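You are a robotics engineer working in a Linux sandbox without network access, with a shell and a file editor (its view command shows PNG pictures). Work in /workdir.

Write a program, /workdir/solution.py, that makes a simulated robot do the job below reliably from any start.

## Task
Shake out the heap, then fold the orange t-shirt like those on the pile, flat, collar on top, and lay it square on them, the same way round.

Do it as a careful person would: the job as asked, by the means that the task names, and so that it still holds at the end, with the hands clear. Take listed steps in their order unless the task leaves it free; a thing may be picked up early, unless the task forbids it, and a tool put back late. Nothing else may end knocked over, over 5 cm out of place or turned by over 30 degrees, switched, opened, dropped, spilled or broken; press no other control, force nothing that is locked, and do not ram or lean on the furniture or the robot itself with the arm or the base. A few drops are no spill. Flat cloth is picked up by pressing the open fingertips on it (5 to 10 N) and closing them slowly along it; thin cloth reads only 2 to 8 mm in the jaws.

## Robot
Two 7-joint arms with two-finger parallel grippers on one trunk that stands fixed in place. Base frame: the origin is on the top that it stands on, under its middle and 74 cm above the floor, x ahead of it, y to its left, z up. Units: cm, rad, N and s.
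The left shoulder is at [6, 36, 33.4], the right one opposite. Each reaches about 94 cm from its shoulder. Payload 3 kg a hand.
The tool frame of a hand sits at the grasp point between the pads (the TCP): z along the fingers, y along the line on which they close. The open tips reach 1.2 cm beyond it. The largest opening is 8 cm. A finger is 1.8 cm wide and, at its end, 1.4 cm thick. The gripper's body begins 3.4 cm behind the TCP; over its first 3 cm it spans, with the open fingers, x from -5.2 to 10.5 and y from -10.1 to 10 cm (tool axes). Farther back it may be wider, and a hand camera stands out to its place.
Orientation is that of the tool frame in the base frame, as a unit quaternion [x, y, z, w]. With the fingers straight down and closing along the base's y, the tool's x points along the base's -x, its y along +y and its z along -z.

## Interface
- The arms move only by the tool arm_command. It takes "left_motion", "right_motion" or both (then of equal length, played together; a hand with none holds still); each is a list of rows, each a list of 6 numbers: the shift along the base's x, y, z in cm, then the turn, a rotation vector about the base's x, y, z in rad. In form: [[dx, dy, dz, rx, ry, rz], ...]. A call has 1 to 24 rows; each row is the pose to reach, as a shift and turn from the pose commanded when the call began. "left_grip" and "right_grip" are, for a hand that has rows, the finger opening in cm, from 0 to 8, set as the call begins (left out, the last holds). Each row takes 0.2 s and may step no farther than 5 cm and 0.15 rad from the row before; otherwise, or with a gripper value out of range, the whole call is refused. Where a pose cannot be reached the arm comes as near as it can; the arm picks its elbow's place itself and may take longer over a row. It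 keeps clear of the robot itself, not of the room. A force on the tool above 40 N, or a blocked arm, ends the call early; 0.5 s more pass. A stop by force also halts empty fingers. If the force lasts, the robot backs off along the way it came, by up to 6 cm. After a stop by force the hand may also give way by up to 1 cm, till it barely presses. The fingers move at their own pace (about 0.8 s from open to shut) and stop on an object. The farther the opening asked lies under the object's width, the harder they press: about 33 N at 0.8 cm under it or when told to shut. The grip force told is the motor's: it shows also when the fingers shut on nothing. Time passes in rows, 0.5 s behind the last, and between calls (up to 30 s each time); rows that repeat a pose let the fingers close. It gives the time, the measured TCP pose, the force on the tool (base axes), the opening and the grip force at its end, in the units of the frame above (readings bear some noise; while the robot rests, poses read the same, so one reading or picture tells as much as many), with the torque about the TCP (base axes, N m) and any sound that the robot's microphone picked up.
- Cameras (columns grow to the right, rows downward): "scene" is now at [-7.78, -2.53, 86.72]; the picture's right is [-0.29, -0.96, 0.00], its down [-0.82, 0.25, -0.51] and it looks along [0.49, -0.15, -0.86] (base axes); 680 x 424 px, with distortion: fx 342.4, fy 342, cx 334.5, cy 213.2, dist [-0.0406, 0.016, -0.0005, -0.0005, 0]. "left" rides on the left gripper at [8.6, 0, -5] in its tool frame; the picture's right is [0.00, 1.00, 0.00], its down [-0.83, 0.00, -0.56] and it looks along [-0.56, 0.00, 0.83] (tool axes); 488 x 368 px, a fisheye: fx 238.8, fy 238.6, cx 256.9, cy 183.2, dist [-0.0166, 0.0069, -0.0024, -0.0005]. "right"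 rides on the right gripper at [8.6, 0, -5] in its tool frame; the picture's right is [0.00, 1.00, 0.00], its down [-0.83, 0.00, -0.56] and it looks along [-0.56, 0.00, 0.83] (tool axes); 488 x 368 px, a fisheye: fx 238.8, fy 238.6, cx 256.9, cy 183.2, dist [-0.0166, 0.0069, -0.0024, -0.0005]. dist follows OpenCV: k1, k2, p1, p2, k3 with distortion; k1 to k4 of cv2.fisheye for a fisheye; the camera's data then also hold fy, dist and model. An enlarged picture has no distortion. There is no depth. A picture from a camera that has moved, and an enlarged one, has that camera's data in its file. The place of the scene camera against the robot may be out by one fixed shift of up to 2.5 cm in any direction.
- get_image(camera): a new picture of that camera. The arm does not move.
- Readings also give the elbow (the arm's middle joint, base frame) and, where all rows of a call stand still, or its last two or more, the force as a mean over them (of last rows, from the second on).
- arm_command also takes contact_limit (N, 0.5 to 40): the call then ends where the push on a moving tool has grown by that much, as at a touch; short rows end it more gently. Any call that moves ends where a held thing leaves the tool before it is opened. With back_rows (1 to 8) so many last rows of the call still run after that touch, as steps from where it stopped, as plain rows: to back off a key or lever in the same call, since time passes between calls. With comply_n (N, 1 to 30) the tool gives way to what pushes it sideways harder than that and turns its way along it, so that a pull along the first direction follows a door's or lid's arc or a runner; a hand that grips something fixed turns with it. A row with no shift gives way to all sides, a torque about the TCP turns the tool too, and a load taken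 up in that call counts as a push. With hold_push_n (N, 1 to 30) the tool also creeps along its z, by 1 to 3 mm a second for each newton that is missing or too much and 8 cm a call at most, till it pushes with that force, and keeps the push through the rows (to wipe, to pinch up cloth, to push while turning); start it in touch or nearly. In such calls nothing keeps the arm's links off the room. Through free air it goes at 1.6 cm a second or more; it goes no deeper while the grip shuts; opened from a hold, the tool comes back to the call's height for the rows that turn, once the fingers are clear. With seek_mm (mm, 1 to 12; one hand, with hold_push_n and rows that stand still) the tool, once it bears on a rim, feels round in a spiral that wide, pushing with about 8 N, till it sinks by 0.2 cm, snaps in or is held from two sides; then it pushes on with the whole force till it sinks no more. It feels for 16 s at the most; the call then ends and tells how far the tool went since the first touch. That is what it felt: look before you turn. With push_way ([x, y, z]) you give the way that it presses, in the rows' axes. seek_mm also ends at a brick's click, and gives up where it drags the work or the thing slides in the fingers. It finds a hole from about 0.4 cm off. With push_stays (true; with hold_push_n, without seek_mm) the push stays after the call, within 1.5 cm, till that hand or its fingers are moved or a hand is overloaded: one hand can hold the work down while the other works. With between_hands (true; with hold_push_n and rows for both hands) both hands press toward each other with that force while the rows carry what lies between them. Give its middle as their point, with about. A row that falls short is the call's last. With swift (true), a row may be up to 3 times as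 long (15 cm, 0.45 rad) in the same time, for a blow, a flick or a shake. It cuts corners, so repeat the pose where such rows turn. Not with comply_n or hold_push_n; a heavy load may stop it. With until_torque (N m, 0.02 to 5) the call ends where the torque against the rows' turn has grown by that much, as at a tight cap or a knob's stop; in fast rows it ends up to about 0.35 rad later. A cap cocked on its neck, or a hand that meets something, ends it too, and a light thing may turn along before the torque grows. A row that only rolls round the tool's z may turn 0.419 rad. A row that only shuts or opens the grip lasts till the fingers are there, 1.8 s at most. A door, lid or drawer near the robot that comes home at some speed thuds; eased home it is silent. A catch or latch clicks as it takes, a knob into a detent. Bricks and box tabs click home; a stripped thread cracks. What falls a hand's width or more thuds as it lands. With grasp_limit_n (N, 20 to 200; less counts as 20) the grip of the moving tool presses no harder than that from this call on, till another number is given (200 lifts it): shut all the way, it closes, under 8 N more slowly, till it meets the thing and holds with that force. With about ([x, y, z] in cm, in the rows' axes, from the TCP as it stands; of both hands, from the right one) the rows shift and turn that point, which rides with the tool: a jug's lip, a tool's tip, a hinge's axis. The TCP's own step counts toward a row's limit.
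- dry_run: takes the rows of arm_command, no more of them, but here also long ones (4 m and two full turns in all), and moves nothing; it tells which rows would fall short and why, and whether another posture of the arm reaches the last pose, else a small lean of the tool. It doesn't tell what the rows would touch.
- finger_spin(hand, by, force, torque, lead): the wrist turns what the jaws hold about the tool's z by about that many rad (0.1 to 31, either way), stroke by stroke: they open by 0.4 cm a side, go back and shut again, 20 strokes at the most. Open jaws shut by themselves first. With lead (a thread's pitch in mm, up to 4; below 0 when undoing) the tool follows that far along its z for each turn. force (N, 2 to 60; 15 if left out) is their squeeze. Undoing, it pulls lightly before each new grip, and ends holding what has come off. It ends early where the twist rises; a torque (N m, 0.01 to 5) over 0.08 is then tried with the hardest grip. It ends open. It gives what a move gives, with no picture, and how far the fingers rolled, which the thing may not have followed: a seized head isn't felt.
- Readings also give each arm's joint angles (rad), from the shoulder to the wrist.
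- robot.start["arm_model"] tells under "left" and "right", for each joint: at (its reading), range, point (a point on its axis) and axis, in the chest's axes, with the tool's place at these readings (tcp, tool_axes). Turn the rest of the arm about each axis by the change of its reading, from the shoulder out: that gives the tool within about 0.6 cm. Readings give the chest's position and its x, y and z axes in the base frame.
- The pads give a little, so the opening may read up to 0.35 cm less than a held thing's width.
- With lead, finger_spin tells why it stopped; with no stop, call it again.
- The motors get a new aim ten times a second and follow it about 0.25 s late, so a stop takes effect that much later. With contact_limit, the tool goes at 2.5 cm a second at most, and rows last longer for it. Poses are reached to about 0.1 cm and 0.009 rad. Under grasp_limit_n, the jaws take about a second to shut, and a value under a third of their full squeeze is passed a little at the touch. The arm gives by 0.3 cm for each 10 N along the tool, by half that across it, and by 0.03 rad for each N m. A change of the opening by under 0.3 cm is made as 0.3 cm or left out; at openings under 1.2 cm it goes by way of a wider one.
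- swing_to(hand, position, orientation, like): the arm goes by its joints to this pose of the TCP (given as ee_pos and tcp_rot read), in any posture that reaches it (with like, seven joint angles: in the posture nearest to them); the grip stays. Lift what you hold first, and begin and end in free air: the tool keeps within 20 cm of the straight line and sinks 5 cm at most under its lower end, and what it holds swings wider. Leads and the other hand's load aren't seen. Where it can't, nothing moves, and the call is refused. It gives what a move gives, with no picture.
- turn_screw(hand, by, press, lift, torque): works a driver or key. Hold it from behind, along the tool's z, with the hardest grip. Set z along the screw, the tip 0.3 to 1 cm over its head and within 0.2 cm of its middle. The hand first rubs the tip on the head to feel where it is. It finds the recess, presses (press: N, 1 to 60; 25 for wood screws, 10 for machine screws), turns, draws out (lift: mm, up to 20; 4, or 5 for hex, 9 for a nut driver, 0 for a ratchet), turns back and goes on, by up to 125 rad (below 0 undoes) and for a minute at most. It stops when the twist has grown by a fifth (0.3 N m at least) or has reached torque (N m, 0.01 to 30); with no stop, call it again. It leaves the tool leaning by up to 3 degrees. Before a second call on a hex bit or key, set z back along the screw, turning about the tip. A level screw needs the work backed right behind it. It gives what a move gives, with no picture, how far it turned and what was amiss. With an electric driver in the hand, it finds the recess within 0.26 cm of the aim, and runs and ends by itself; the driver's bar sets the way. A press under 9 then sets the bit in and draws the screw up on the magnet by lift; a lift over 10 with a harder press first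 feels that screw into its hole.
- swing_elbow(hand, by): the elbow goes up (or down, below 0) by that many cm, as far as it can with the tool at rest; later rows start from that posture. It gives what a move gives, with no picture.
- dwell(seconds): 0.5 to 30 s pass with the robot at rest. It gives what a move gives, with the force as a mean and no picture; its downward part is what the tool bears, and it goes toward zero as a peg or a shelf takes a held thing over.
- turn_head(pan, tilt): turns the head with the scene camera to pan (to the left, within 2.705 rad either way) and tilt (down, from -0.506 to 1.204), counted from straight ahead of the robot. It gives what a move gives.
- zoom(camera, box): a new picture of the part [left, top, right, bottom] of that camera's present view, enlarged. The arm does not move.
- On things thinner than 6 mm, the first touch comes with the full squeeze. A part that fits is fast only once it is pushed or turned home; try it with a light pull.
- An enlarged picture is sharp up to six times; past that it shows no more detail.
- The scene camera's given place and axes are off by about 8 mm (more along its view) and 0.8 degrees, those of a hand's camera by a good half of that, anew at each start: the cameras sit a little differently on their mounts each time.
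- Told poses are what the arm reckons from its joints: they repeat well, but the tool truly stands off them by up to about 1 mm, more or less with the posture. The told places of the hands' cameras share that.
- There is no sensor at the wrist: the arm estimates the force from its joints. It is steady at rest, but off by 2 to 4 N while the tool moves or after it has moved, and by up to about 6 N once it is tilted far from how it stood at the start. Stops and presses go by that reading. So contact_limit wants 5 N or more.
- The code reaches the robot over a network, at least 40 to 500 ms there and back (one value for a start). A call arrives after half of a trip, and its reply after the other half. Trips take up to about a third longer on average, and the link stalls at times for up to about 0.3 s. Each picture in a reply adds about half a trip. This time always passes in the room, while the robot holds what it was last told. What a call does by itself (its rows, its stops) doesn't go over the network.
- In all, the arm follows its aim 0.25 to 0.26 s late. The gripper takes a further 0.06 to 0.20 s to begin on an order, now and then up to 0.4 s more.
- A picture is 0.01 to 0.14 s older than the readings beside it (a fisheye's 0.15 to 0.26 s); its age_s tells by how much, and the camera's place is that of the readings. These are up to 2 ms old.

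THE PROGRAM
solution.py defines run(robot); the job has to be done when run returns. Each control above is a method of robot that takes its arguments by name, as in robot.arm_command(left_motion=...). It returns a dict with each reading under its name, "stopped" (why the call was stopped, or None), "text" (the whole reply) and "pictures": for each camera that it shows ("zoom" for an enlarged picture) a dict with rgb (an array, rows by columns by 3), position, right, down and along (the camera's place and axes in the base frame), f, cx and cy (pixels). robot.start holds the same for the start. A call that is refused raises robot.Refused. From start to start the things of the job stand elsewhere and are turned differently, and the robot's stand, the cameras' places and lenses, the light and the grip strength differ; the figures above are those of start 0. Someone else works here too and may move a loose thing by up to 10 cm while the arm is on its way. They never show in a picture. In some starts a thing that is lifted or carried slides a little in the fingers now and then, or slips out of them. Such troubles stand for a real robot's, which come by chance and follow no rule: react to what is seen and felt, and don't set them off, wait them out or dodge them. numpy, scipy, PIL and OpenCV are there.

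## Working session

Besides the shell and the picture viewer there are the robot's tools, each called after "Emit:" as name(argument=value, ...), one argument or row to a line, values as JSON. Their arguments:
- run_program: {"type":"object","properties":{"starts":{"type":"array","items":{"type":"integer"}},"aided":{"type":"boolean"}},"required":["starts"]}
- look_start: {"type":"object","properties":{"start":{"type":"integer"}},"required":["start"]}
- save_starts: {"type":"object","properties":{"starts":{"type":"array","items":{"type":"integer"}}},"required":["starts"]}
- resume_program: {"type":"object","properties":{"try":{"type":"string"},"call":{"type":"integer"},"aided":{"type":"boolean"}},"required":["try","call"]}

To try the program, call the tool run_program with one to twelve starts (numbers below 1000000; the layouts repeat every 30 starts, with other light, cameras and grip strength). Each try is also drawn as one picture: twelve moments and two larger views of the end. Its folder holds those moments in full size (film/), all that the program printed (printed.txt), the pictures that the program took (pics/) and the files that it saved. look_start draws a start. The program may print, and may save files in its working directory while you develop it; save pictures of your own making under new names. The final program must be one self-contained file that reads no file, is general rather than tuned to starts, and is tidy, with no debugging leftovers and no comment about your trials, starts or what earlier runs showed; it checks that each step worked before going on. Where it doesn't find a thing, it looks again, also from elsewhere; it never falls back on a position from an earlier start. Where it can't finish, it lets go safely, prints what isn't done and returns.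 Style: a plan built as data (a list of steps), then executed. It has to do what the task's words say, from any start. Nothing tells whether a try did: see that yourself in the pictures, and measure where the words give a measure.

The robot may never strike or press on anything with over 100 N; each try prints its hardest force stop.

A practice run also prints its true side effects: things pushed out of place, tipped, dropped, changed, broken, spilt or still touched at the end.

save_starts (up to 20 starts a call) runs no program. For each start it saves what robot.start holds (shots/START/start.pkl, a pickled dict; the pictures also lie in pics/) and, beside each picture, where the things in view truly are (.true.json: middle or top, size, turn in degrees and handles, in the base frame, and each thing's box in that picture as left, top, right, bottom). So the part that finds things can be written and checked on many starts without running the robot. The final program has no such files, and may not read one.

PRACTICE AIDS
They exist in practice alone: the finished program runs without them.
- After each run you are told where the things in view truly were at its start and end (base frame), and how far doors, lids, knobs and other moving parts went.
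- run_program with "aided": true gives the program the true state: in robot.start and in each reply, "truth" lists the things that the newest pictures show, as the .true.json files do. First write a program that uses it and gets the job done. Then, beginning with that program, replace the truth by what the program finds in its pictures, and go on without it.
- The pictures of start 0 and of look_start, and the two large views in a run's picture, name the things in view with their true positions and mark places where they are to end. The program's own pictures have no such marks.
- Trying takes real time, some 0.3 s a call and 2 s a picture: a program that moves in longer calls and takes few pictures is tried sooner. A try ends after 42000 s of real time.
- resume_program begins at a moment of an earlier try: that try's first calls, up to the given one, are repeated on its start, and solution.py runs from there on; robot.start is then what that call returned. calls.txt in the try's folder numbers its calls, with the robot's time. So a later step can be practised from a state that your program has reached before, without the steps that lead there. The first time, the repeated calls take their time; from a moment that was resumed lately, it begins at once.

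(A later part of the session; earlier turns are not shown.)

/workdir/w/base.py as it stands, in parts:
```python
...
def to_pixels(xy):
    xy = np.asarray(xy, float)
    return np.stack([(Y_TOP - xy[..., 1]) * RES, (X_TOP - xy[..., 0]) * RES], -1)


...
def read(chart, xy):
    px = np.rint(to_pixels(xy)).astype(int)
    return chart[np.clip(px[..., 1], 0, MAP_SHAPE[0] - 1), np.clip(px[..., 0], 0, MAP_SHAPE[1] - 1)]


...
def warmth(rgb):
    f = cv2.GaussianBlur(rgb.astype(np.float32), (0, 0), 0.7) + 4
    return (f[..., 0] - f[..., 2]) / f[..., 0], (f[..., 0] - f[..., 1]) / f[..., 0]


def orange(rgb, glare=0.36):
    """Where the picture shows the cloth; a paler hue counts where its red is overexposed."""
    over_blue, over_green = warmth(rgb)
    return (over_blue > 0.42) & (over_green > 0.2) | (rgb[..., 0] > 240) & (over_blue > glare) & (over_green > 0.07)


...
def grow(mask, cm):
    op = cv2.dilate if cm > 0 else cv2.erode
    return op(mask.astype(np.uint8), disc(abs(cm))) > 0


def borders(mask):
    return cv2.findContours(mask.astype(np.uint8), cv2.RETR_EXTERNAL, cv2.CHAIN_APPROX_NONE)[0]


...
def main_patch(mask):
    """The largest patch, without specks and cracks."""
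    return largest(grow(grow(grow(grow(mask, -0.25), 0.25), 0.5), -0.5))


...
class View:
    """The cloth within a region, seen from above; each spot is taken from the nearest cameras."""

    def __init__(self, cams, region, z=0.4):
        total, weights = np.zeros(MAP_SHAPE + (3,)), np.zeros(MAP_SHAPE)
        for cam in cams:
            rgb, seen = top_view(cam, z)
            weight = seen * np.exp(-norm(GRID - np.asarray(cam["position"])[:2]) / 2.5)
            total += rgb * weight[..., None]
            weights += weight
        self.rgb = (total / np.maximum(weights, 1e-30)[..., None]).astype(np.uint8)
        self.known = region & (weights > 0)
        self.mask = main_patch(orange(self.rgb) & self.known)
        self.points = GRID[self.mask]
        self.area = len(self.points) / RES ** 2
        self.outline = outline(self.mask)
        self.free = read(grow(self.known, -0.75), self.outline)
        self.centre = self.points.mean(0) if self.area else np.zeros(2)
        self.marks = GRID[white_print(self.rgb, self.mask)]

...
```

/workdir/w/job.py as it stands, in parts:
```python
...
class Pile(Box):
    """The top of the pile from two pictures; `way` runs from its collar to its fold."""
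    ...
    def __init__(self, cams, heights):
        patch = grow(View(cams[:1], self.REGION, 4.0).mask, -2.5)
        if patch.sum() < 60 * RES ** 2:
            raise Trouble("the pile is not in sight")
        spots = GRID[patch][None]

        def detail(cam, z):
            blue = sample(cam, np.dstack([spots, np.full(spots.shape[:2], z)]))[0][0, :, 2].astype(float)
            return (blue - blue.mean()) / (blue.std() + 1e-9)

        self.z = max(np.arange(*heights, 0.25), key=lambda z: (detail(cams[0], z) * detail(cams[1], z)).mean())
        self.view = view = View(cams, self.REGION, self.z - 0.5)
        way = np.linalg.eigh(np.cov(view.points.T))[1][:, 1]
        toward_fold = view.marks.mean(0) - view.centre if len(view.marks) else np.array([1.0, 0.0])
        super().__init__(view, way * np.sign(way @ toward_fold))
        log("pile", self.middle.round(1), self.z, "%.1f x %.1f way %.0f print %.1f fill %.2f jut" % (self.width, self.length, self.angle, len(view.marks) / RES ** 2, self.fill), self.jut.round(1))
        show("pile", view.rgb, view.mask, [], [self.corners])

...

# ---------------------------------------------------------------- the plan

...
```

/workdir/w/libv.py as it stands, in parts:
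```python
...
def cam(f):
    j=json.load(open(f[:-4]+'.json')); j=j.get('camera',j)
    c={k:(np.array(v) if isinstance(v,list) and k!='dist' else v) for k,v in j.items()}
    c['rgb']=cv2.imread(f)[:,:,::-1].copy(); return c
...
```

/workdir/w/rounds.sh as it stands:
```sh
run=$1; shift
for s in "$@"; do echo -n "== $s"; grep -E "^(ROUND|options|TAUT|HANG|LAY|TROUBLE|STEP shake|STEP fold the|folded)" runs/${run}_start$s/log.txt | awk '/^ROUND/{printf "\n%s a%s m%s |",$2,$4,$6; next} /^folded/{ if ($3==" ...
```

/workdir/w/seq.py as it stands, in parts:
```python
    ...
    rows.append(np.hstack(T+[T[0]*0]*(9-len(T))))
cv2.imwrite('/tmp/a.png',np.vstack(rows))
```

```bash
cd /workdir/w; cat libv.py | head -40; ls ../runs/019_start57/pics | head -20; grep -hE "^pile" ../runs/019_start*/log.txt | head -50
```

```text
import json,glob,re,os,ast,numpy as np,cv2
def cam(f):
    j=json.load(open(f[:-4]+'.json')); j=j.get('camera',j)
    c={k:(np.array(v) if isinstance(v,list) and k!='dist' else v) for k,v in j.items()}
    c['rgb']=cv2.imread(f)[:,:,::-1].copy(); return c
def surveys(run):
    """(name, [left,right], info) for each survey of a run"""
    out=[]
    for d in sorted(glob.glob(f'/workdir/runs/{run}_start*'),key=lambda d:int(d.split('start')[1])):
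        L=open(d+'/log.txt').read().split('\n')
        calls={int(l.split()[0]):float(l.split()[1]) for l in open(d+'/calls.txt') if l[:1].isdigit()}
        fs=sorted(glob.glob(d+'/pics/*_left.png'))
        pairs=[]
        for f in fs:
            n=int(os.path.basename(f)[:3]); g=d+'/pics/%03d_right.png'%(n+1)
            if n and os.path.exists(g):
                c=cam(f)
                if c['position'][2]>44: pairs.append((f,g))
        info=[];T=None
        for l in L:
            if l.startswith('table'): tab=[float(x) for x in re.findall(r'-?[\d.]+',l)]
            if l.startswith('    T '):
                m=re.match(r'    T (\[\[.*\]\]) (\[.*\])',l); T=np.array(ast.literal_eval(m.group(1))+[ast.literal_eval(m.group(2))])
            m=re.match(r'  show (\d+) (survey|strip|packet|heap)',l)
            if m and (m.group(2)!='heap' or not info): info.append(dict(n=int(m.group(1)),kind=m.group(2),T=T,far=tab[0],side=tab[1]))
        if len(info)!=len(pairs): print('mismatch',d,len(info),len(pairs))
        for i,p in zip(info,pairs): out.append((d.split('start')[1]+':%d'%i['n'],p,i))
    return out
000_left.json
000_left.png
000_right.json
000_right.png
000_scene.json
000_scene.png
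005_scene.json
005_scene.png
006_right.json
006_right.png
008_left.json
008_left.png
010_left.json
010_left.png
013_left.json
013_left.png
014_right.json
014_right.png
016_right.json
016_right.png
pile [34.9 34.1] 4.25 18.5 x 21.9 way -7 print 24.4 fill 1.01 jut [0.5 0.8]
pile [34.6 33.9] 4.0 19.4 x 22.5 way -6 print 23.5 fill 1.00 jut [1.3 0.5]
pile [34.6 33.9] 7.0 20.0 x 23.6 way -7 print 23.3 fill 1.00 jut [0.5 0.8]
pile [39.7 29.8] 4.75 17.9 x 21.2 way 0 print 25.0 fill 1.02 jut [0.3 1.1]
pile [39.9 29.9] 4.5 18.2 x 21.5 way 0 print 24.3 fill 1.00 jut [0.3 0.9]
pile [40.1 29.1] 7.5 19.4 x 22.6 way -2 print 24.4 fill 1.01 jut [0.4 0.9]
pile [30.2 37. ] 4.75 18.5 x 21.4 way 15 print 25.7 fill 1.01 jut [0.5 0.8]
pile [30.2 37. ] 4.75 18.5 x 21.4 way 15 print 25.6 fill 1.01 jut [0.3 0.7]
pile [31.1 36.7] 7.75 19.5 x 22.5 way 16 print 27.0 fill 1.00 jut [1. 1.]
pile [33.5 30.3] 4.5 18.2 x 21.6 way -25 print 24.4 fill 1.01 jut [0.3 0.9]
pile [33.4 30.6] 4.25 18.2 x 21.6 way -24 print 25.2 fill 1.01 jut [0.3 0.9]
pile [32.5 30.8] 7.25 18.6 x 24.1 way 160 print 23.0 fill 1.01 jut [0.5 0.8]
pile [33.4 30.5] 4.25 18.2 x 21.5 way -23 print 25.1 fill 1.01 jut [0.3 0.9]
pile [33.4 30.5] 4.5 18.2 x 21.4 way -24 print 24.6 fill 1.01 jut [0.3 0.9]
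pile [35.6 35.7] 5.5 18.3 x 21.4 way 24 print 30.9 fill 1.01 jut [0.3 0.9]
pile [35.6 35.7] 5.5 18.3 x 21.4 way 24 print 31.2 fill 1.01 jut [0.3 0.8]
pile [37.2 35.2] 8.5 19.1 x 22.3 way 27 print 31.6 fill 1.00 jut [1.  1.1]
pile [35.6 35.7] 5.5 18.3 x 21.4 way 24 print 31.1 fill 1.01 jut [0.3 0.8]
pile [35.6 35.7] 5.5 18.3 x 21.4 way 24 print 31.1 fill 1.01 jut [0.3 0.8]
pile [36.7 36.2] 9.0 18.5 x 22.8 way 26 print 29.5 fill 1.01 jut [0.8 1.1]
pile [30.8 25.8] 5.25 18.3 x 21.6 way -16 print 20.8 fill 1.01 jut [0.4 0.9]
pile [30.8 25.9] 5.5 18.2 x 21.5 way -15 print 20.0 fill 1.01 jut [0.4 0.9]
pile [30.7 25.8] 5.25 18.3 x 21.6 way -16 print 20.4 fill 1.01 jut [0.4 0.9]
pile [30.4 25.2] 8.75 19.0 x 22.5 way -13 print 18.8 fill 1.00 jut [0.9 0.8]
pile [32.5 26.7] 4.5 18.1 x 21.5 way 10 print 24.9 fill 1.01 jut [0.3 0.9]
pile [32.5 26.8] 4.5 18.1 x 21.5 way 10 print 25.2 fill 1.01 jut [0.3 0.8]
pile [32.4 26.4] 8.0 18.9 x 22.5 way 10 print 22.8 fill 1.01 jut [0.7 0.7]
pile [30.2 35.5] 3.5 18.3 x 21.3 way 1 print 25.8 fill 1.01 jut [0.3 0.8]
pile [30.1 35.4] 3.0 18.5 x 21.6 way 1 print 25.9 fill 1.01 jut [0.3 0.7]
pile [31.1 35.7] 6.25 19.5 x 21.8 way -4 print 24.3 fill 1.01 jut [0.5 0.6]
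pile [36.  34.4] 4.0 18.2 x 21.3 way -2 print 25.9 fill 1.01 jut [0.2 1. ]
pile [36.  34.5] 3.75 18.4 x 21.5 way -2 print 25.9 fill 1.01 jut [0.2 0.9]
pile [36.  34.5] 4.0 18.2 x 21.3 way -2 print 26.2 fill 1.01 jut [0.2 0.9]
pile [36.  34.4] 4.0 18.2 x 21.3 way -2 print 26.1 fill 1.01 jut [0.2 1. ]
pile [35.9 33.6] 7.25 18.8 x 22.6 way -1 print 27.9 fill 1.01 jut [0.5 0.9]
pile [37.6 33.1] 4.75 19.1 x 23.0 way -2 print 20.2 fill 1.00 jut [1.1 1. ]
pile [37.3 33. ] 4.75 18.6 x 22.5 way -1 print 19.4 fill 1.01 jut [0.6 1. ]
pile [37. 33.] 7.5 20.2 x 24.9 way -1 print 20.9 fill 1.01 jut [0.3 0.8]
pile [36.6 30.5] 4.0 18.0 x 21.3 way 16 print 27.9 fill 1.01 jut [0.3 0.8]
pile [36.6 30.5] 3.75 18.1 x 21.4 way 15 print 28.4 fill 1.01 jut [0.3 0.9]
pile [37.9 29.8] 7.25 19.0 x 22.3 way 18 print 27.2 fill 1.01 jut [0.5 1.1]
pile [32.4 26.7] 4.0 18.4 x 21.7 way 11 print 26.1 fill 1.01 jut [0.4 0.9]
pile [32.4 27. ] 4.25 18.3 x 21.7 way 11 print 25.4 fill 1.01 jut [0.4 0.7]
pile [31.8 27.5] 7.5 18.8 x 22.9 way 12 print 26.9 fill 1.00 jut [0.6 0.7]
```

```bash
cd /workdir; bash w/rounds.sh 019 54 55 56 57 58 59 30 31 32 33 34 35 | cut -c1-190
```

```text
== 54
STEP shake out the heap s50.8 f20.9 p26 hl0.0 -> flat
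t=70 a0.67 m84 | [(9.7, 'left', | s34.1 f33.7 p0 hl4.0 -> left
t=100 a0.78 m98 | [(11.6, 'left', | s35.2 f37.4 p47 hl22.9 -> left
t=128 a0.81 m106 | cover 1.00 off [0.1 0.4 0.7 0.8 0.8 0.6 0.5 0.3 0.3 0.3 0. ] {'hem': 0.3, 'sleeve': 0.2, 'shoulder': 0.5} |
STEP fold the other side in
== 55
STEP shake out the heap s39.4 f16.7 p5 hl0.0 -> flat
t=62 a0.62 m84 | [(4.2, None, | s29.4 f35.3 p22 hl2.0 -> left
t=94 a0.76 m50 | cover 0.86 off [ 5.7 6. 6.2 6.5 6.5 6.7 6.7 6.7 6.2 1.2 -8. ] {'hem': 3.1, 'sleeve': 4.0} | [(7.6, 'left', | s28.5 f34.4 p0 hl-12.7 -> right
t=133 a0.49 m42 | [(8.5, 'left', | s27.3 f30.4 p33 hl0.0 -> flat
t=172 a0.77 m76 | [(5.4, 'right', | s27.6 f33.4 p1 hl0.0 -> flat
t=203 a0.73 m59 | [(2.1, None, | s36.8 f28.3 p27 hl0.0 -> flat
t=231 a0.63 m69 | [(9.3, 'right', | s34.5 f39.8 p1 hl-2.9 -> right
t=258 a0.46 m50 | [(8.5, 'left', | s31.3 f35.8 p31 hl20.9 -> left
t=297 a0.74 m81 | cover 1.00 off [-1.7 -1.3 -0.8 -0.4 0.1 0. -0. -0.4 -0.4 -0.2 -0.5] {'hem': 1.0, 'sleeve': 0.6, 'shoulder': 0.3} |
STEP fold the other side in
== 56
STEP shake out the heap s46.3 f7.7 p0 hl0.0 -> flat
t=73 a0.24 m42 |
TROUBLE the shirt does not lie open
STEP shake out the heap s41.9 f9.3 p0 hl0.0 -> flat
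t=143 a0.39 m52 | [(4.2, None, | s29.5 f44.7 p0 hl-16.6 -> right
t=179 a0.49 m47 | [(8.5, 'left', | s31.7 f29.0 p28 hl0.0 -> flat
t=219 a0.72 m59 | [(3.9, None, | s28.2 f48.3 p0 hl0.0 -> flat
t=264 a0.75 m69 | [(7.1, 'left', | s30.5 f36.9 p39 hl21.2 -> left
t=307 a0.68 m62 | cover 0.91 off [-2.5 -1.8 -1.2 -0.6 -0.2 0.2 0.1 0.2 0.1 -0.2 -0.2] {'hem': 5.8, 'sleeve': 1.0, 'shoulder': 1.0} | [(3.5, None, | s38.8 f23.4 p0 hl0.0 -> flat
t=339 a0.53 m73 | [(4.1, None, | s28.4 f38.8 p30 hl17.6 -> left
t=379 a0.66 m81 | cover 0.70 off [ 5.3 6. 6.2 6.1 6.3 5.9 6.4 6.6 6.4 1.8 -9.2] {'hem': 0.8, 'sleeve': 4.0} | [(6.6, 'left', | s26.2 f52.7 p0 hl0.0 -> flat
t=410 a0.66 m62 |
TROUBLE the shirt does not lie open
STEP shake out the heap s48.7 f17.0 p5 hl0.0 -> flat
t=479 a0.53 m77 | [(3.3, None, | s29.4 f44.7 p1 hl0.0 -> flat
t=514 a0.72 m65 | [(5.4, 'left', | s29.3 f42.6 p0 hl15.4 -> left
t=559 a0.63 m65 | [(11.5, 'left', | s34.5 f35.9 p21 hl27.6 -> left
t=594 a0.78 m97 | cover 1.00 off [ 0.4 0.7 0.9 0.8 0.7 0.5 0.4 -0.2 -0.5 -0.7 -0.7] {'hem': 0.5, 'sleeve': 0.3, 'shoulder': 0.4} |
STEP fold the other side in
== 57
STEP shake out the heap s42.9 f20.4 p0 hl0.0 -> flat
t=75 a0.76 m98 | [(6.5, 'left', | s35.2 f33.5 p0 hl4.2 -> left
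t=120 a0.81 m97 | [(11.6, 'left', | s34.5 f39.8 p43 hl26.2 -> left
t=150 a0.83 m102 | cover 0.99 off [0.9 0.9 1. 1. 1. 1. 0.8 0.6 0.7 0.8 0.6] {'hem': 0.4, 'sleeve': 0.3, 'shoulder': 0.9} |
STEP fold the other side in
== 58
STEP shake out the heap s37.9 f23.8 p1 hl0.0 -> flat
t=59 a0.38 m54 | [(3.9, None, | s34.7 f34.9 p48 hl1.1 -> left
t=92 a0.69 m65 | cover 0.94 off [-5.8 -4.5 -3.3 -2.3 -1.8 -1. -0.8 -0.3 0.5 1.2 1.7] {'hem': 5.0, 'sleeve': 0.7, 'shoulder': 1.3} | [(7.8, 'left', | s31.3 f40.4 p0 hl4.9 -> left
t=122 a0.75 m77 | [(11.3, 'left', | s35.4 f38.3 p41 hl20.4 -> left
t=150 a0.79 m97 | cover 1.00 off [ 0.1 0.1 0.3 0.4 0.5 0.5 0.4 -0. -0.1 -0.1 -0.6] {'hem': 0.9, 'sleeve': 0.3, 'shoulder': 0.5} |
STEP fold the other side in
== 59
STEP shake out the heap s39.9 f17.8 p0 hl0.0 -> flat
t=59 a0.47 m52 | [(4.3, None, | s33.1 f34.7 p8 hl4.2 -> left
t=95 a0.74 m85 | [(11.4, 'left', | s35.9 f33.3 p31 hl23.3 -> left
t=127 a0.78 m93 | cover 0.99 off [-1. -0.7 -0.5 -0.4 -0.5 -0.6 -1.2 -1.3 -1.2 -1.1 -1. ] {'hem': 0.8, 'sleeve': 0.8, 'shoulder': 1.7} |
STEP fold the other side in
== 30
STEP shake out the heap s41.4 f14.6 p2 hl0.0 -> flat
t=68 a0.37 m56 | [(4.3, None, | s31.3 f42.0 p24 hl33.0 -> left
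t=105 a0.80 m98 | cover 1.00 off [0.2 0.5 0.6 0.7 0.5 0.2 0.5 0.7 0.7 0.7 0.7] {'hem': 0.9, 'sleeve': 0.4, 'shoulder': 0.4} |
STEP fold the other side in
== 31
STEP shake out the heap s45.0 f19.3 p3 hl0.0 -> flat
t=67 a0.40 m61 | [(3.1, None, | s27.0 f53.8 p17 hl0.0 -> flat
t=110 a0.73 m78 | [(6.0, 'left', |
TROUBLE a grip lies off the table
t=127 a0.73 m78 | [(5.1, None, | s26.5 f54.5 p44 hl0.0 -> flat
t=168 a0.77 m66 | [(7.2, 'left', | s32.6 f44.3 p0 hl8.2 -> left
t=201 a0.65 m95 | [(11.7, 'left', | s35.1 f44.1 p48 hl23.8 -> left
t=231 a0.81 m104 | cover 1.00 off [1.2 1.2 1.2 1.1 1. 0.9 0.9 1.1 1.2 1.3 1.2] {'hem': 0.2, 'sleeve': 0.1, 'shoulder': 0.2} |
STEP fold the other side in
== 32
STEP shake out the heap s43.0 f20.4 p0 hl0.0 -> flat
t=66 a0.44 m46 | [(4.5, None, | s34.7 f34.6 p37 hl9.6 -> left
t=96 a0.69 m66 | cover 0.95 off [-8.4 -6.6 -4.2 -3.8 -2.8 -2. -1.2 -0.1 1.2 2.3 2.7] {'hem': 2.0, 'sleeve': 0.1, 'shoulder': 1.4} | [(9.5, 'left', | s34.9 f36.8 p1 hl8.3 -> left
t=128 a0.82 m104 | [(11.5, 'left', | s35.2 f39.1 p43 hl26.2 -> left
t=163 a0.83 m107 | cover 1.00 off [1. 1.2 1.2 1.1 1. 0.9 0.8 0.7 0.8 0.8 0.5] {'hem': 0.7, 'sleeve': 0.1, 'shoulder': 0.5} |
STEP fold the other side in
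== 33
STEP shake out the heap s40.4 f14.1 p0 hl0.0 -> flat
t=68 a0.43 m69 | [(4.3, None, | s36.7 f30.1 p30 hl17.2 -> left
t=103 a0.73 m75 | cover 0.99 off [-1.3 -1. -0.8 -0.8 -0.8 -0.5 -0.5 -0.8 -0.3 0.2 0.2] {'hem': 2.3, 'sleeve': 0.2, 'shoulder': 0.1} |
STEP fold the other side in
TROUBLE it is not square on the pile
STEP shake out the heap s46.3 f21.9 p0 hl0.0 -> flat
t=336 a0.65 m85 | [(5.1, None, | s30.0 f39.0 p39 hl-5.0 -> left
t=372 a0.77 m61 | cover 0.86 off [ 6.1 6.2 6.5 6.6 6.6 6.5 6.5 5.9 5.3 0. -4.5] {'hem': 4.3, 'sleeve': 4.3} | [(7.1, 'left', | s27.2 f41.3 p3 hl0.0 -> flat
t=411 a0.70 m64 | [(3.6, None, | s30.8 f23.5 p3 hl0.0 -> flat
t=448 a0.68 m75 | [(3.0, None, | s24.7 f36.4 p31 hl0.0 -> flat
t=481 a0.65 m67 | [(3.8, None, | s29.3 f34.5 p24 hl-14.9 -> right
t=519 a0.43 m56 | [(8.5, 'left', | s29.0 f36.6 p1 hl8.2 -> left
t=563 a0.53 m44 | [(4.7, None, | s46.1 f18.8 p37 hl0.0 -> flat
t=599 a0.56 m76 | [(7.4, 'right', | s33.8 f31.4 p8 hl-5.7 -> right
t=633 a0.44 m54 | [(8.5, 'left', | s30.8 f25.6 p54 hl0.0 -> flat
t=673 a0.66 m48 |
TROUBLE the shirt does not lie open
STEP shake out the heap s39.2 f25.9 p40 hl0.0 -> flat
t=738 a0.51 m61 |
== 34
STEP shake out the heap s44.7 f16.2 p0 hl0.0 -> flat
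t=76 a0.47 m50 | [(4.5, None, | s27.1 f47.2 p11 hl0.0 -> flat
t=110 a0.68 m58 | [(4.9, None, | s33.3 f29.6 p0 hl0.0 -> flat
t=153 a0.83 m70 | [(5.5, 'right', | s32.7 f36.5 p48 hl-28.7 -> right
t=187 a0.55 m39 | [(8.5, 'left', | s34.3 f32.3 p0 hl12.4 -> left
t=234 a0.74 m97 | [(11.1, 'left', | s35.1 f38.0 p57 hl10.7 -> left
t=268 a0.81 m96 | cover 1.00 off [-0.9 0. 0.4 0.8 1.1 1.3 1.3 0.9 0.4 0.5 0.6] {'hem': 1.4, 'sleeve': 0.5, 'shoulder': 1.5} |
STEP fold the other side in
TROUBLE it is not square on the pile
STEP shake out the heap s46.9 f31.3 p62 hl0.0 -> flat
t=513 a0.57 m76 | [(3.0, None, | s30.7 f39.2 p0 hl0.0 -> flat
t=547 a0.78 m65 | [(6.7, 'left', | s29.3 f41.9 p58 hl1.4 -> left
t=589 a0.72 m43 | cover 0.71 off [6.2 6.6 6.7 6.8 6.6 6.4 6.1 5.8 5.5 5.2 4.4] {'sleeve': 4.2} | [(7.3, 'left', | s34.4 f37.9 p7 hl8.7 -> left
t=624 a0.83 m102 | [(11.3, 'left', | s35.5 f36.7 p39 hl23.6 -> left
t=658 a0.81 m100 | [(11.2, 'left', | s35.6 f36.7 p0 hl4.9 -> left
t=691 a0.80 m102 | [(11.3, 'left', | s35.0 f36.3 p25 hl20.8 -> left
t=724 a0.81 m103 | cover 0.99 off [ 0.3 0.5 0.7 0.8 0.8 0.7 0.4 -0.1 -0.6 -0.6 -0.7] {'hem': 0.7, 'sleeve': 0.6, 'shoulder': 1.3} |
STEP fold the other side in
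== 35
STEP shake out the heap s40.2 f19.8 p0 hl0.0 -> flat
t=59 a0.44 m44 | [(3.0, None, | s30.0 f36.2 p0 hl2.3 -> left
t=93 a0.73 m60 | [(6.9, 'left', | s27.0 f33.7 p0 hl0.0 -> flat
t=130 a0.74 m64 | [(4.0, 'right', | s28.0 f42.2 p41 hl0.0 -> flat
t=157 a0.78 m65 | [(7.2, 'right', | s28.4 f35.1 p1 hl13.4 -> left
t=191 a0.67 m57 | [(5.4, 'right', | s32.8 f37.9 p64 hl2.5 -> left
t=224 a0.66 m49 | cover 0.63 off [6.4 6.4 6.5 6.7 6.7 6.5 6.2 5.7 6. 5.5 4.7] {'sleeve': 5.3} | [(5.9, 'right', | s27.8 f34.6 p0 hl0.0 -> flat
t=257 a0.77 m68 | [(4.7, 'right', | s30.4 f41.5 p45 hl-20.9 -> right
t=287 a0.50 m41 | [(8.5, 'left', | s31.0 f32.8 p5 hl4.4 -> left
t=326 a0.68 m53 |
TROUBLE the shirt does not lie open
STEP shake out the heap s43.6 f24.5 p5 hl0.0 -> flat
t=385 a0.49 m49 | [(4.3, None, | s43.4 f29.8 p44 hl0.0 -> flat
t=417 a0.83 m73 | [(4.1, 'left', | s18.6 f57.6 p5 hl0.0 -> flat
t=444 a0.83 m74 | [(7.4, 'left', | s39.9 f29.5 p44 hl0.0 -> flat
t=476 a0.74 m77 | [(7.9, 'right', | s34.5 f39.4 p0 hl-10.8 -> right
t=503 a0.58 m52 | [(8.5, 'left', | s34.4 f37.4 p38 hl42.7 -> left
t=539 a0.78 m101 | cover 1.00 off [ 1.3 1.3 1.2 1.2 0.9 0.6 -0.6 -1.2 -1.5 -2.7 -3.5] {'hem': 0.4, 'sleeve': 0.1, 'shoulder': 0.9} | [(10.4, 'left', | s34.4 f40.4 p0 hl4.0 -> left
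t=566 a0.83 m105 | [(11.5, 'left', | s35.2 f37.5 p20 hl25.9 -> left
t=600 a0.83 m103 | cover 1.00 off [0.5 0.7 0.9 1. 1. 1. 0.4 0.3 0.5 0.7 0.9] {'hem': 0.5, 'sleeve': 0.3, 'shoulder': 0.9} |
STEP fold the other side in
```

```bash
cd /workdir/w; cat > t37.py <<'EOF'
from libv import *
import sys
exec(open('dbg.py').read()+open('base.py').read()); src=open('job.py').read(); exec(src[:src.index('# ---------------------------------------------------------------- the plan')])
show=lambda *a:None; log=lambda *a:None
tiles=[]
for s in sys.argv[1:]:
    d='/workdir/runs/'+s
    fs=sorted(glob.glob(d+'/pics/*_left.png'))
    cs=[(f,cam(f)) for f in fs]
    P=[(f,c) for f,c in cs if abs(c['position'][1]-15)<9 and c['position'][2]>38 and c['position'][1]>9]
    cams=[P[0][1],P[1][1]]
    p=Pile(cams,(1,12)); v=p.view
    ob,og=warmth(v.rgb); inner=grow(v.mask,-2); ring=grow(v.mask,1.2)&~grow(v.mask,0.5)
    print(s,'%.1f x %.1f'%(p.width,p.length),'cloth ob %.2f og %.2f R %.0f'%(np.median(ob[inner]),np.median(og[inner]),np.median(v.rgb[...,0][inner])),'ring ob',np.percentile(ob[ring],[50,90]).round(2),'og',np.percentile(og[ring],[50,90]).round(2))
    u,w=np.int32(to_pixels(p.middle))
    pad=lambda im:cv2.copyMakeBorder(im,80,80,80,80,0)[w+80-70:w+80+70,u+80-60:u+80+60]
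    a=v.rgb[:,:,::-1].copy(); cv2.drawContours(a,borders(v.mask),-1,(0,255,0),1)
    b=cv2.applyColorMap(np.uint8(np.clip(og/np.median(og[inner]),0,1.27)*200),cv2.COLORMAP_JET)
    tiles.append(np.vstack([cv2.resize(pad(x),None,fx=2,fy=2,interpolation=cv2.INTER_NEAREST) for x in (v.rgb[:,:,::-1].copy(),a,b)]))
cv2.imwrite('/tmp/a.png',np.hstack(tiles[:6]))
EOF
python3 t37.py 019_start57 019_start30 019_start34 019_start55 019_start35 019_start58 019_start31 019_start32 019_start33 019_start54 019_start56 019_start59
```

```text
Traceback (most recent call last):
  File "/workdir/w/t37.py", line 12, in <module>
    p=Pile(cams,(1,12)); v=p.view
  File "<string>", line 187, in __init__
Trouble: the pile is not in sight
```

View /tmp/a.png

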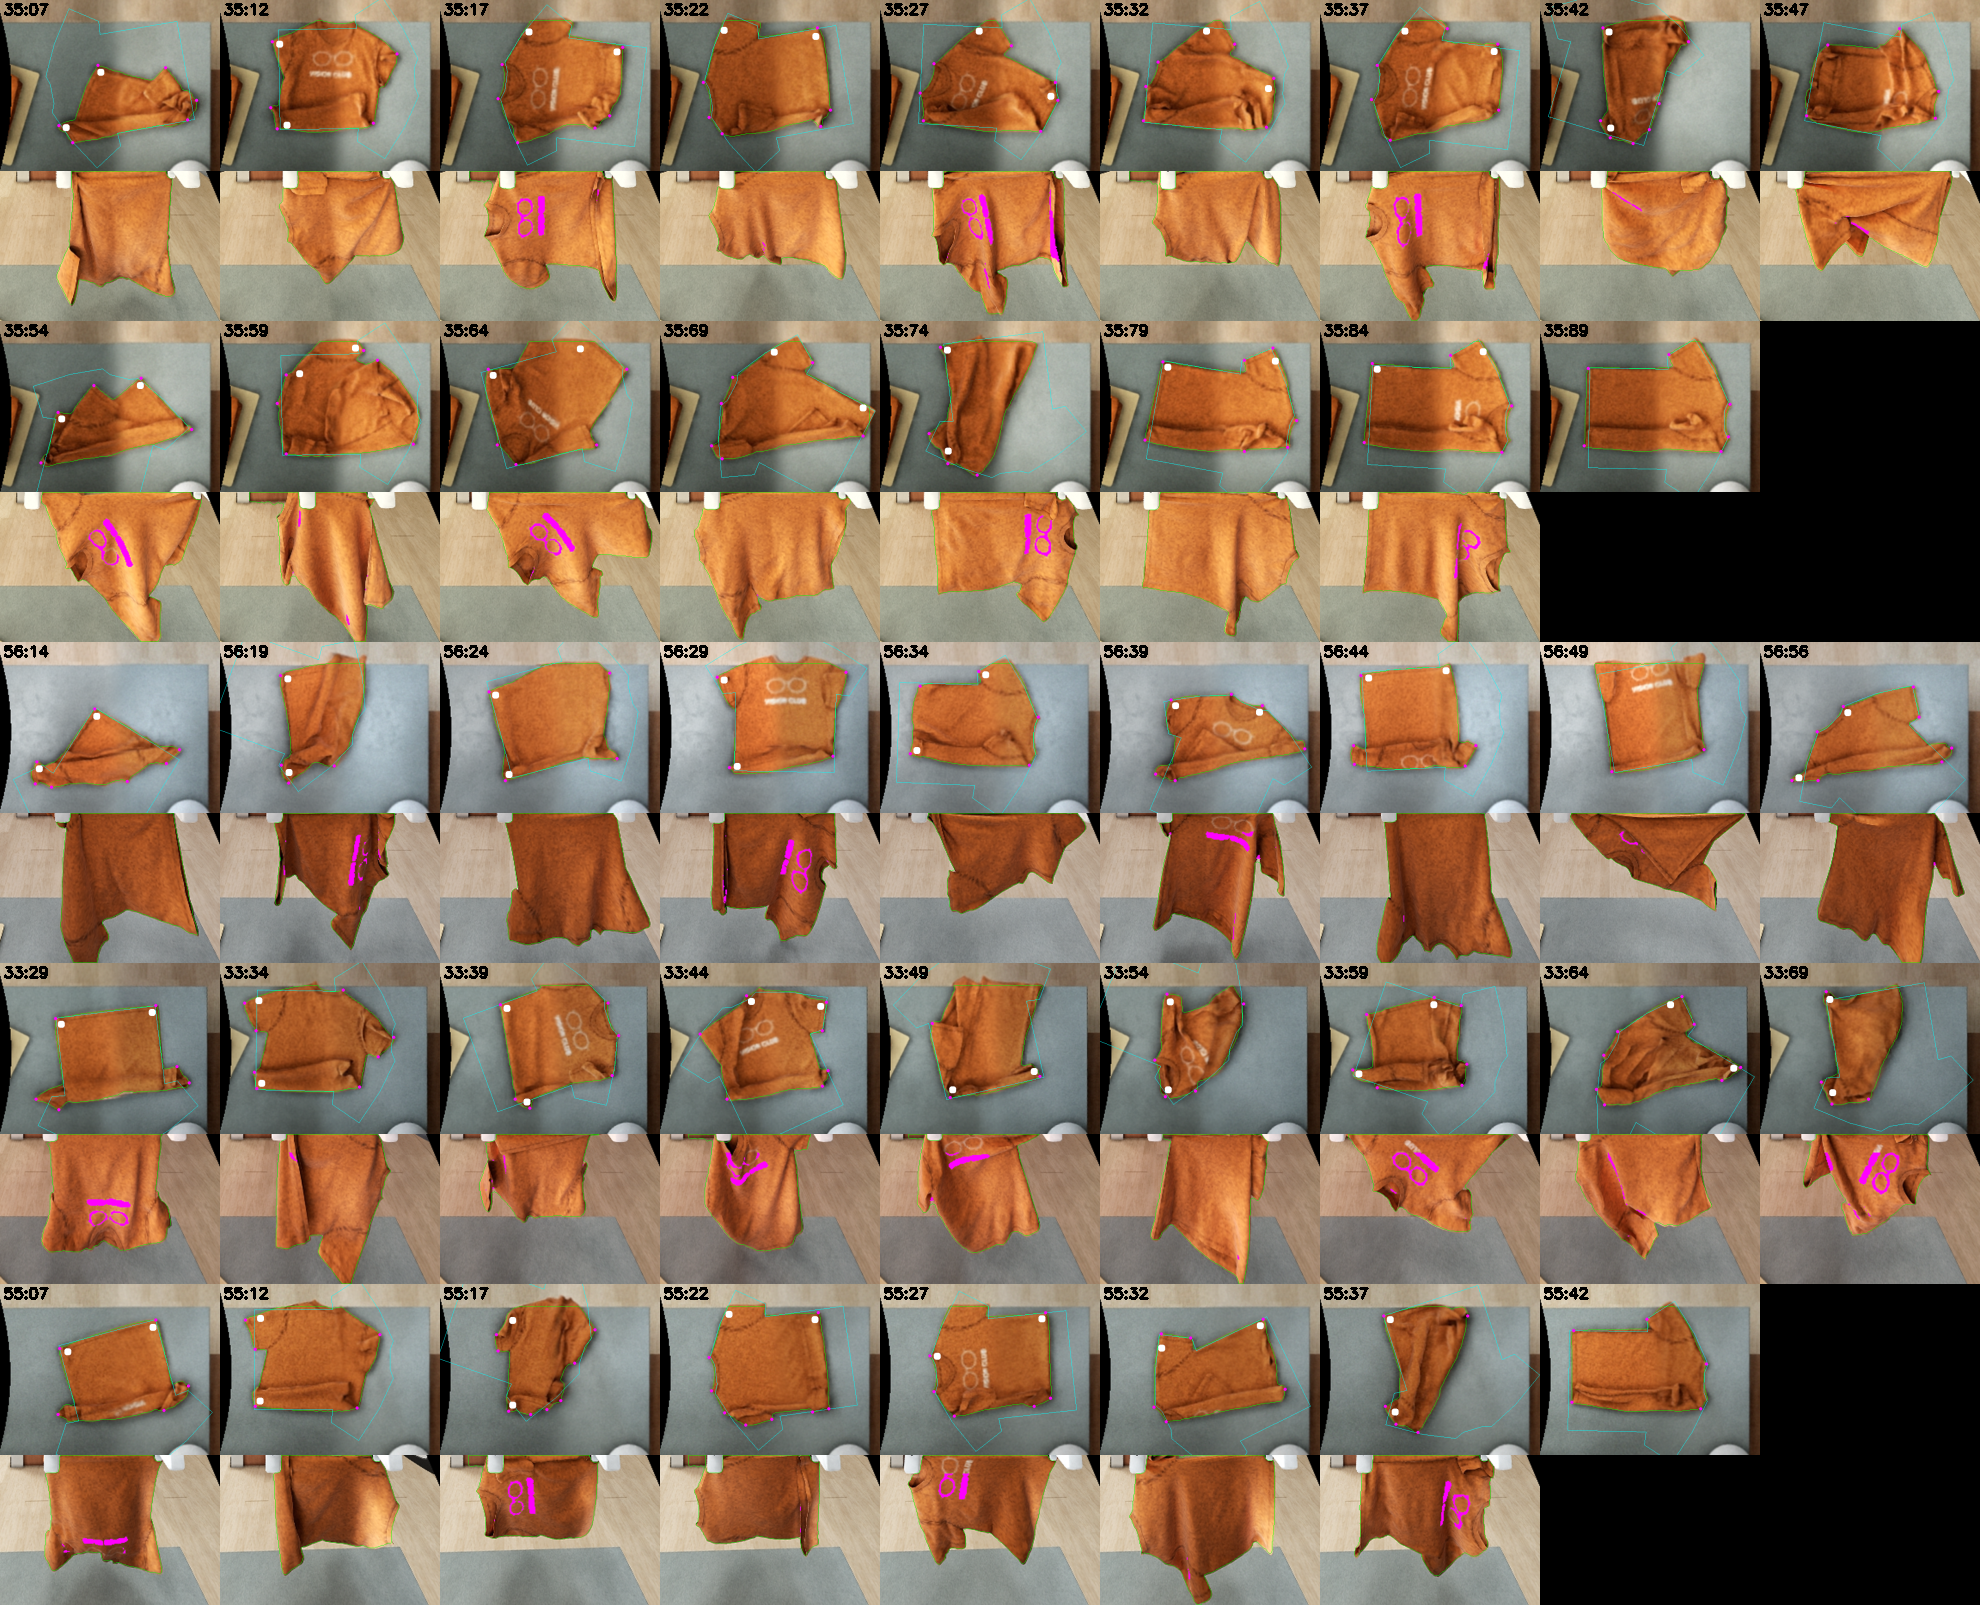

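```bash
cd /workdir/w; python3 - <<'EOF'
from libv import *
for f in sorted(glob.glob('/workdir/runs/019_start57/pics/*_left.png'))[:5]: print(f[-12:],cam(f)['position'].round(1))
EOF
sed -i "s/P=\[(f,c) for f,c in cs if .*/P=cs[1:3]/" t37.py; python3 t37.py 019_start57 019_start30 019_start34 019_start55 019_start35 019_start58 019_start31 019_start32 019_start33 019_start54 019_start56 019_start59
```

```text
000_left.png [39.2 -8.3 40.5]
008_left.png [36.  31.4 47.7]
010_left.png [50.1 31.4 47.6]
013_left.png [35.1 10.8 47. ]
026_left.png [43.1  9.8 35.1]
019_start57 19.1 x 23.0 cloth ob 0.83 og 0.54 R 176 ring ob [0.42 0.43] og [0.18 0.19]
019_start30 18.5 x 21.9 cloth ob 0.78 og 0.43 R 203 ring ob [0.43 0.46] og [0.16 0.19]
019_start34 18.3 x 21.4 cloth ob 0.73 og 0.40 R 205 ring ob [0.3  0.36] og [0.09 0.14]
019_start55 18.3 x 21.3 cloth ob 0.77 og 0.44 R 197 ring ob [0.34 0.39] og [0.11 0.14]
019_start35 18.3 x 21.6 cloth ob 0.82 og 0.51 R 182 ring ob [0.41 0.44] og [0.13 0.15]
019_start58 18.0 x 21.3 cloth ob 0.76 og 0.44 R 168 ring ob [0.26 0.31] og [0.05 0.09]
019_start31 17.9 x 21.2 cloth ob 0.78 og 0.45 R 188 ring ob [0.32 0.37] og [0.09 0.12]
019_start32 18.5 x 21.4 cloth ob 0.78 og 0.46 R 187 ring ob [0.32 0.41] og [0.11 0.17]
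019_start33 18.2 x 21.6 cloth ob 0.79 og 0.49 R 179 ring ob [0.35 0.42] og [0.13 0.18]
019_start54 18.1 x 21.5 cloth ob 0.78 og 0.47 R 180 ring ob [0.31 0.37] og [0.12 0.15]
019_start56 18.2 x 21.3 cloth ob 0.76 og 0.45 R 220 ring ob [0.29 0.36] og [0.1  0.15]
019_start59 18.4 x 21.7 cloth ob 0.77 og 0.47 R 205 ring ob [0.35 0.37] og [0.14 0.15]
```

View /tmp/a.png

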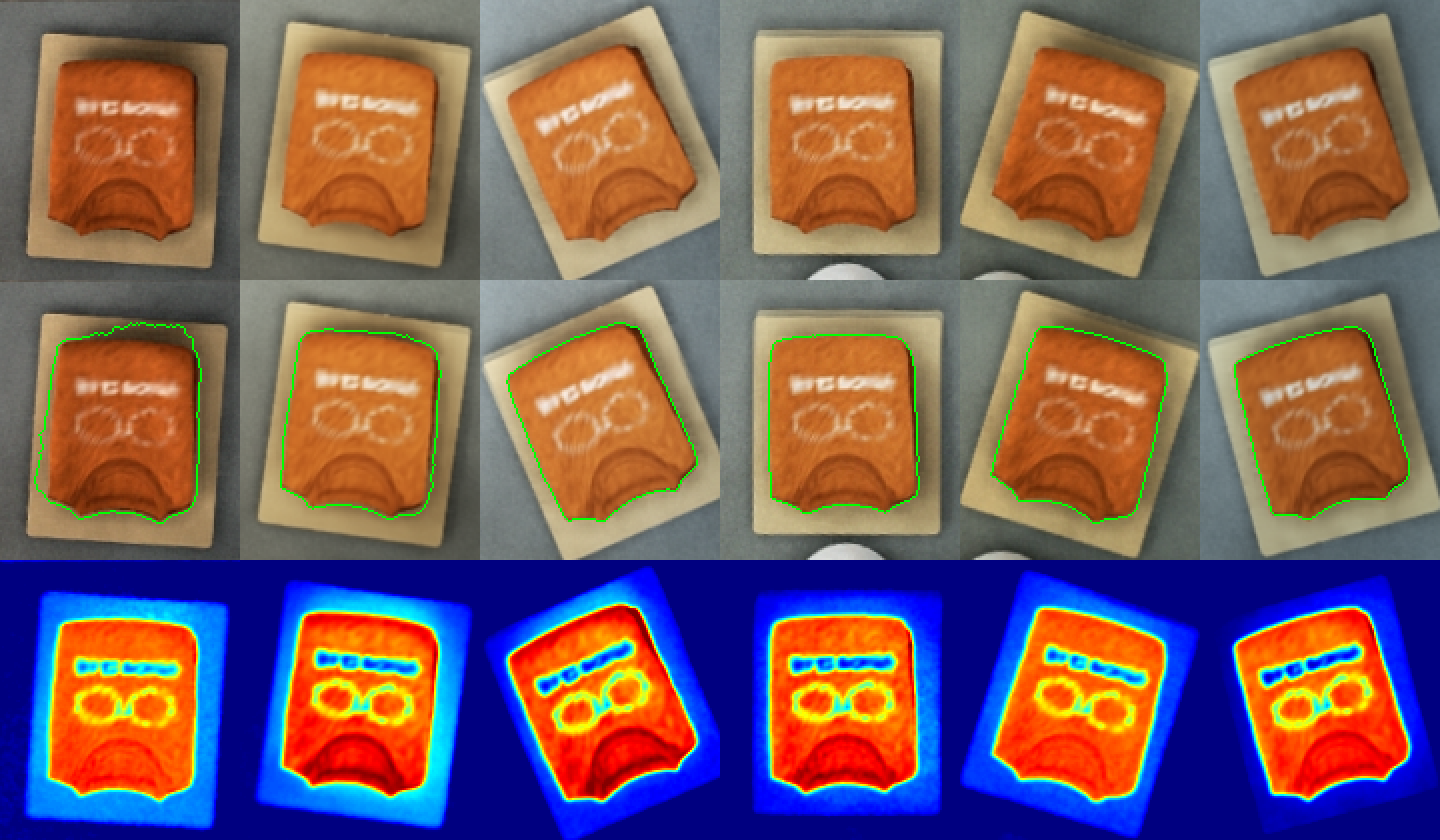

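```bash
cd /workdir/w; python3 - <<'EOF'
s=open('base.py').read()
s=s.replace('''    """The cloth within a region, seen from above; each spot is taken from the nearest cameras."""

    def __init__(self, cams, region, z=0.4):''','''    """The cloth within a region, seen from above; each spot is taken from the nearest cameras.
    With `vivid`, only what is about as deep in colour as the cloth counts, which leaves out wood."""

    def __init__(self, cams, region, z=0.4, vivid=False):''')
s=s.replace('''        self.mask = main_patch(orange(self.rgb) & self.known)
''','''        self.mask = main_patch(orange(self.rgb) & self.known)
        if vivid and self.mask.any():
            depth = warmth(self.rgb)[1]
            self.mask = main_patch(self.mask & (depth > 0.58 * np.percentile(depth[self.mask], 75)))
''')
open('base.py','w').write(s)
s=open('job.py').read()
s=s.replace("View(cams[:1], self.REGION, 4.0).mask","View(cams[:1], self.REGION, 4.0, vivid=True).mask")
s=s.replace("View(cams, self.REGION, self.z - 0.5)","View(cams, self.REGION, self.z - 0.5, vivid=True)")
open('job.py','w').write(s)
EOF
python3 t37.py 019_start57 019_start30 019_start34 019_start55 019_start35 019_start58 019_start31 019_start32 019_start33 019_start54 019_start56 019_start59 | cut -c1-30 | paste - - - -;  python3 t37.py $(cd ../runs; ls -d 01[78]_start*) | cut -c1-30 | paste - - - -; cd ..; python3 w/stacks.py 019 54 55 56 57 58 59 30 31 32 33 34 35
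```

```text
019_start57 17.9 x 21.3 cloth 	019_start30 18.0 x 21.3 cloth 	019_start34 18.1 x 21.2 cloth 	019_start55 18.0 x 21.1 cloth 
019_start35 17.8 x 21.1 cloth 	019_start58 17.7 x 21.0 cloth 	019_start31 17.7 x 21.2 cloth 	019_start32 18.1 x 21.0 cloth 
019_start33 17.7 x 21.1 cloth 	019_start54 17.7 x 21.1 cloth 	019_start56 17.9 x 21.1 cloth 	019_start59 18.0 x 21.3 cloth 
017_start0 18.0 x 21.4 cloth o	017_start1 17.9 x 21.4 cloth o	017_start10 17.7 x 21.0 cloth 	017_start11 17.6 x 21.0 cloth 
017_start2 18.1 x 21.0 cloth o	017_start3 17.8 x 21.1 cloth o	017_start4 18.0 x 21.0 cloth o	017_start5 17.9 x 21.3 cloth o
017_start6 17.7 x 21.0 cloth o	017_start7 17.9 x 21.3 cloth o	017_start8 18.0 x 21.1 cloth o	017_start9 17.8 x 21.1 cloth o
018_start12 17.9 x 20.9 cloth 	018_start13 17.9 x 21.2 cloth 	018_start14 18.0 x 21.3 cloth 	018_start15 18.0 x 21.2 cloth 
018_start16 17.7 x 21.0 cloth 	018_start17 17.7 x 21.1 cloth 	018_start18 17.9 x 21.0 cloth 	018_start19 18.1 x 21.5 cloth 
018_start20 17.9 x 21.2 cloth 	018_start21 17.9 x 21.3 cloth 	018_start22 17.9 x 21.2 cloth 	018_start23 18.2 x 21.1 cloth 
```

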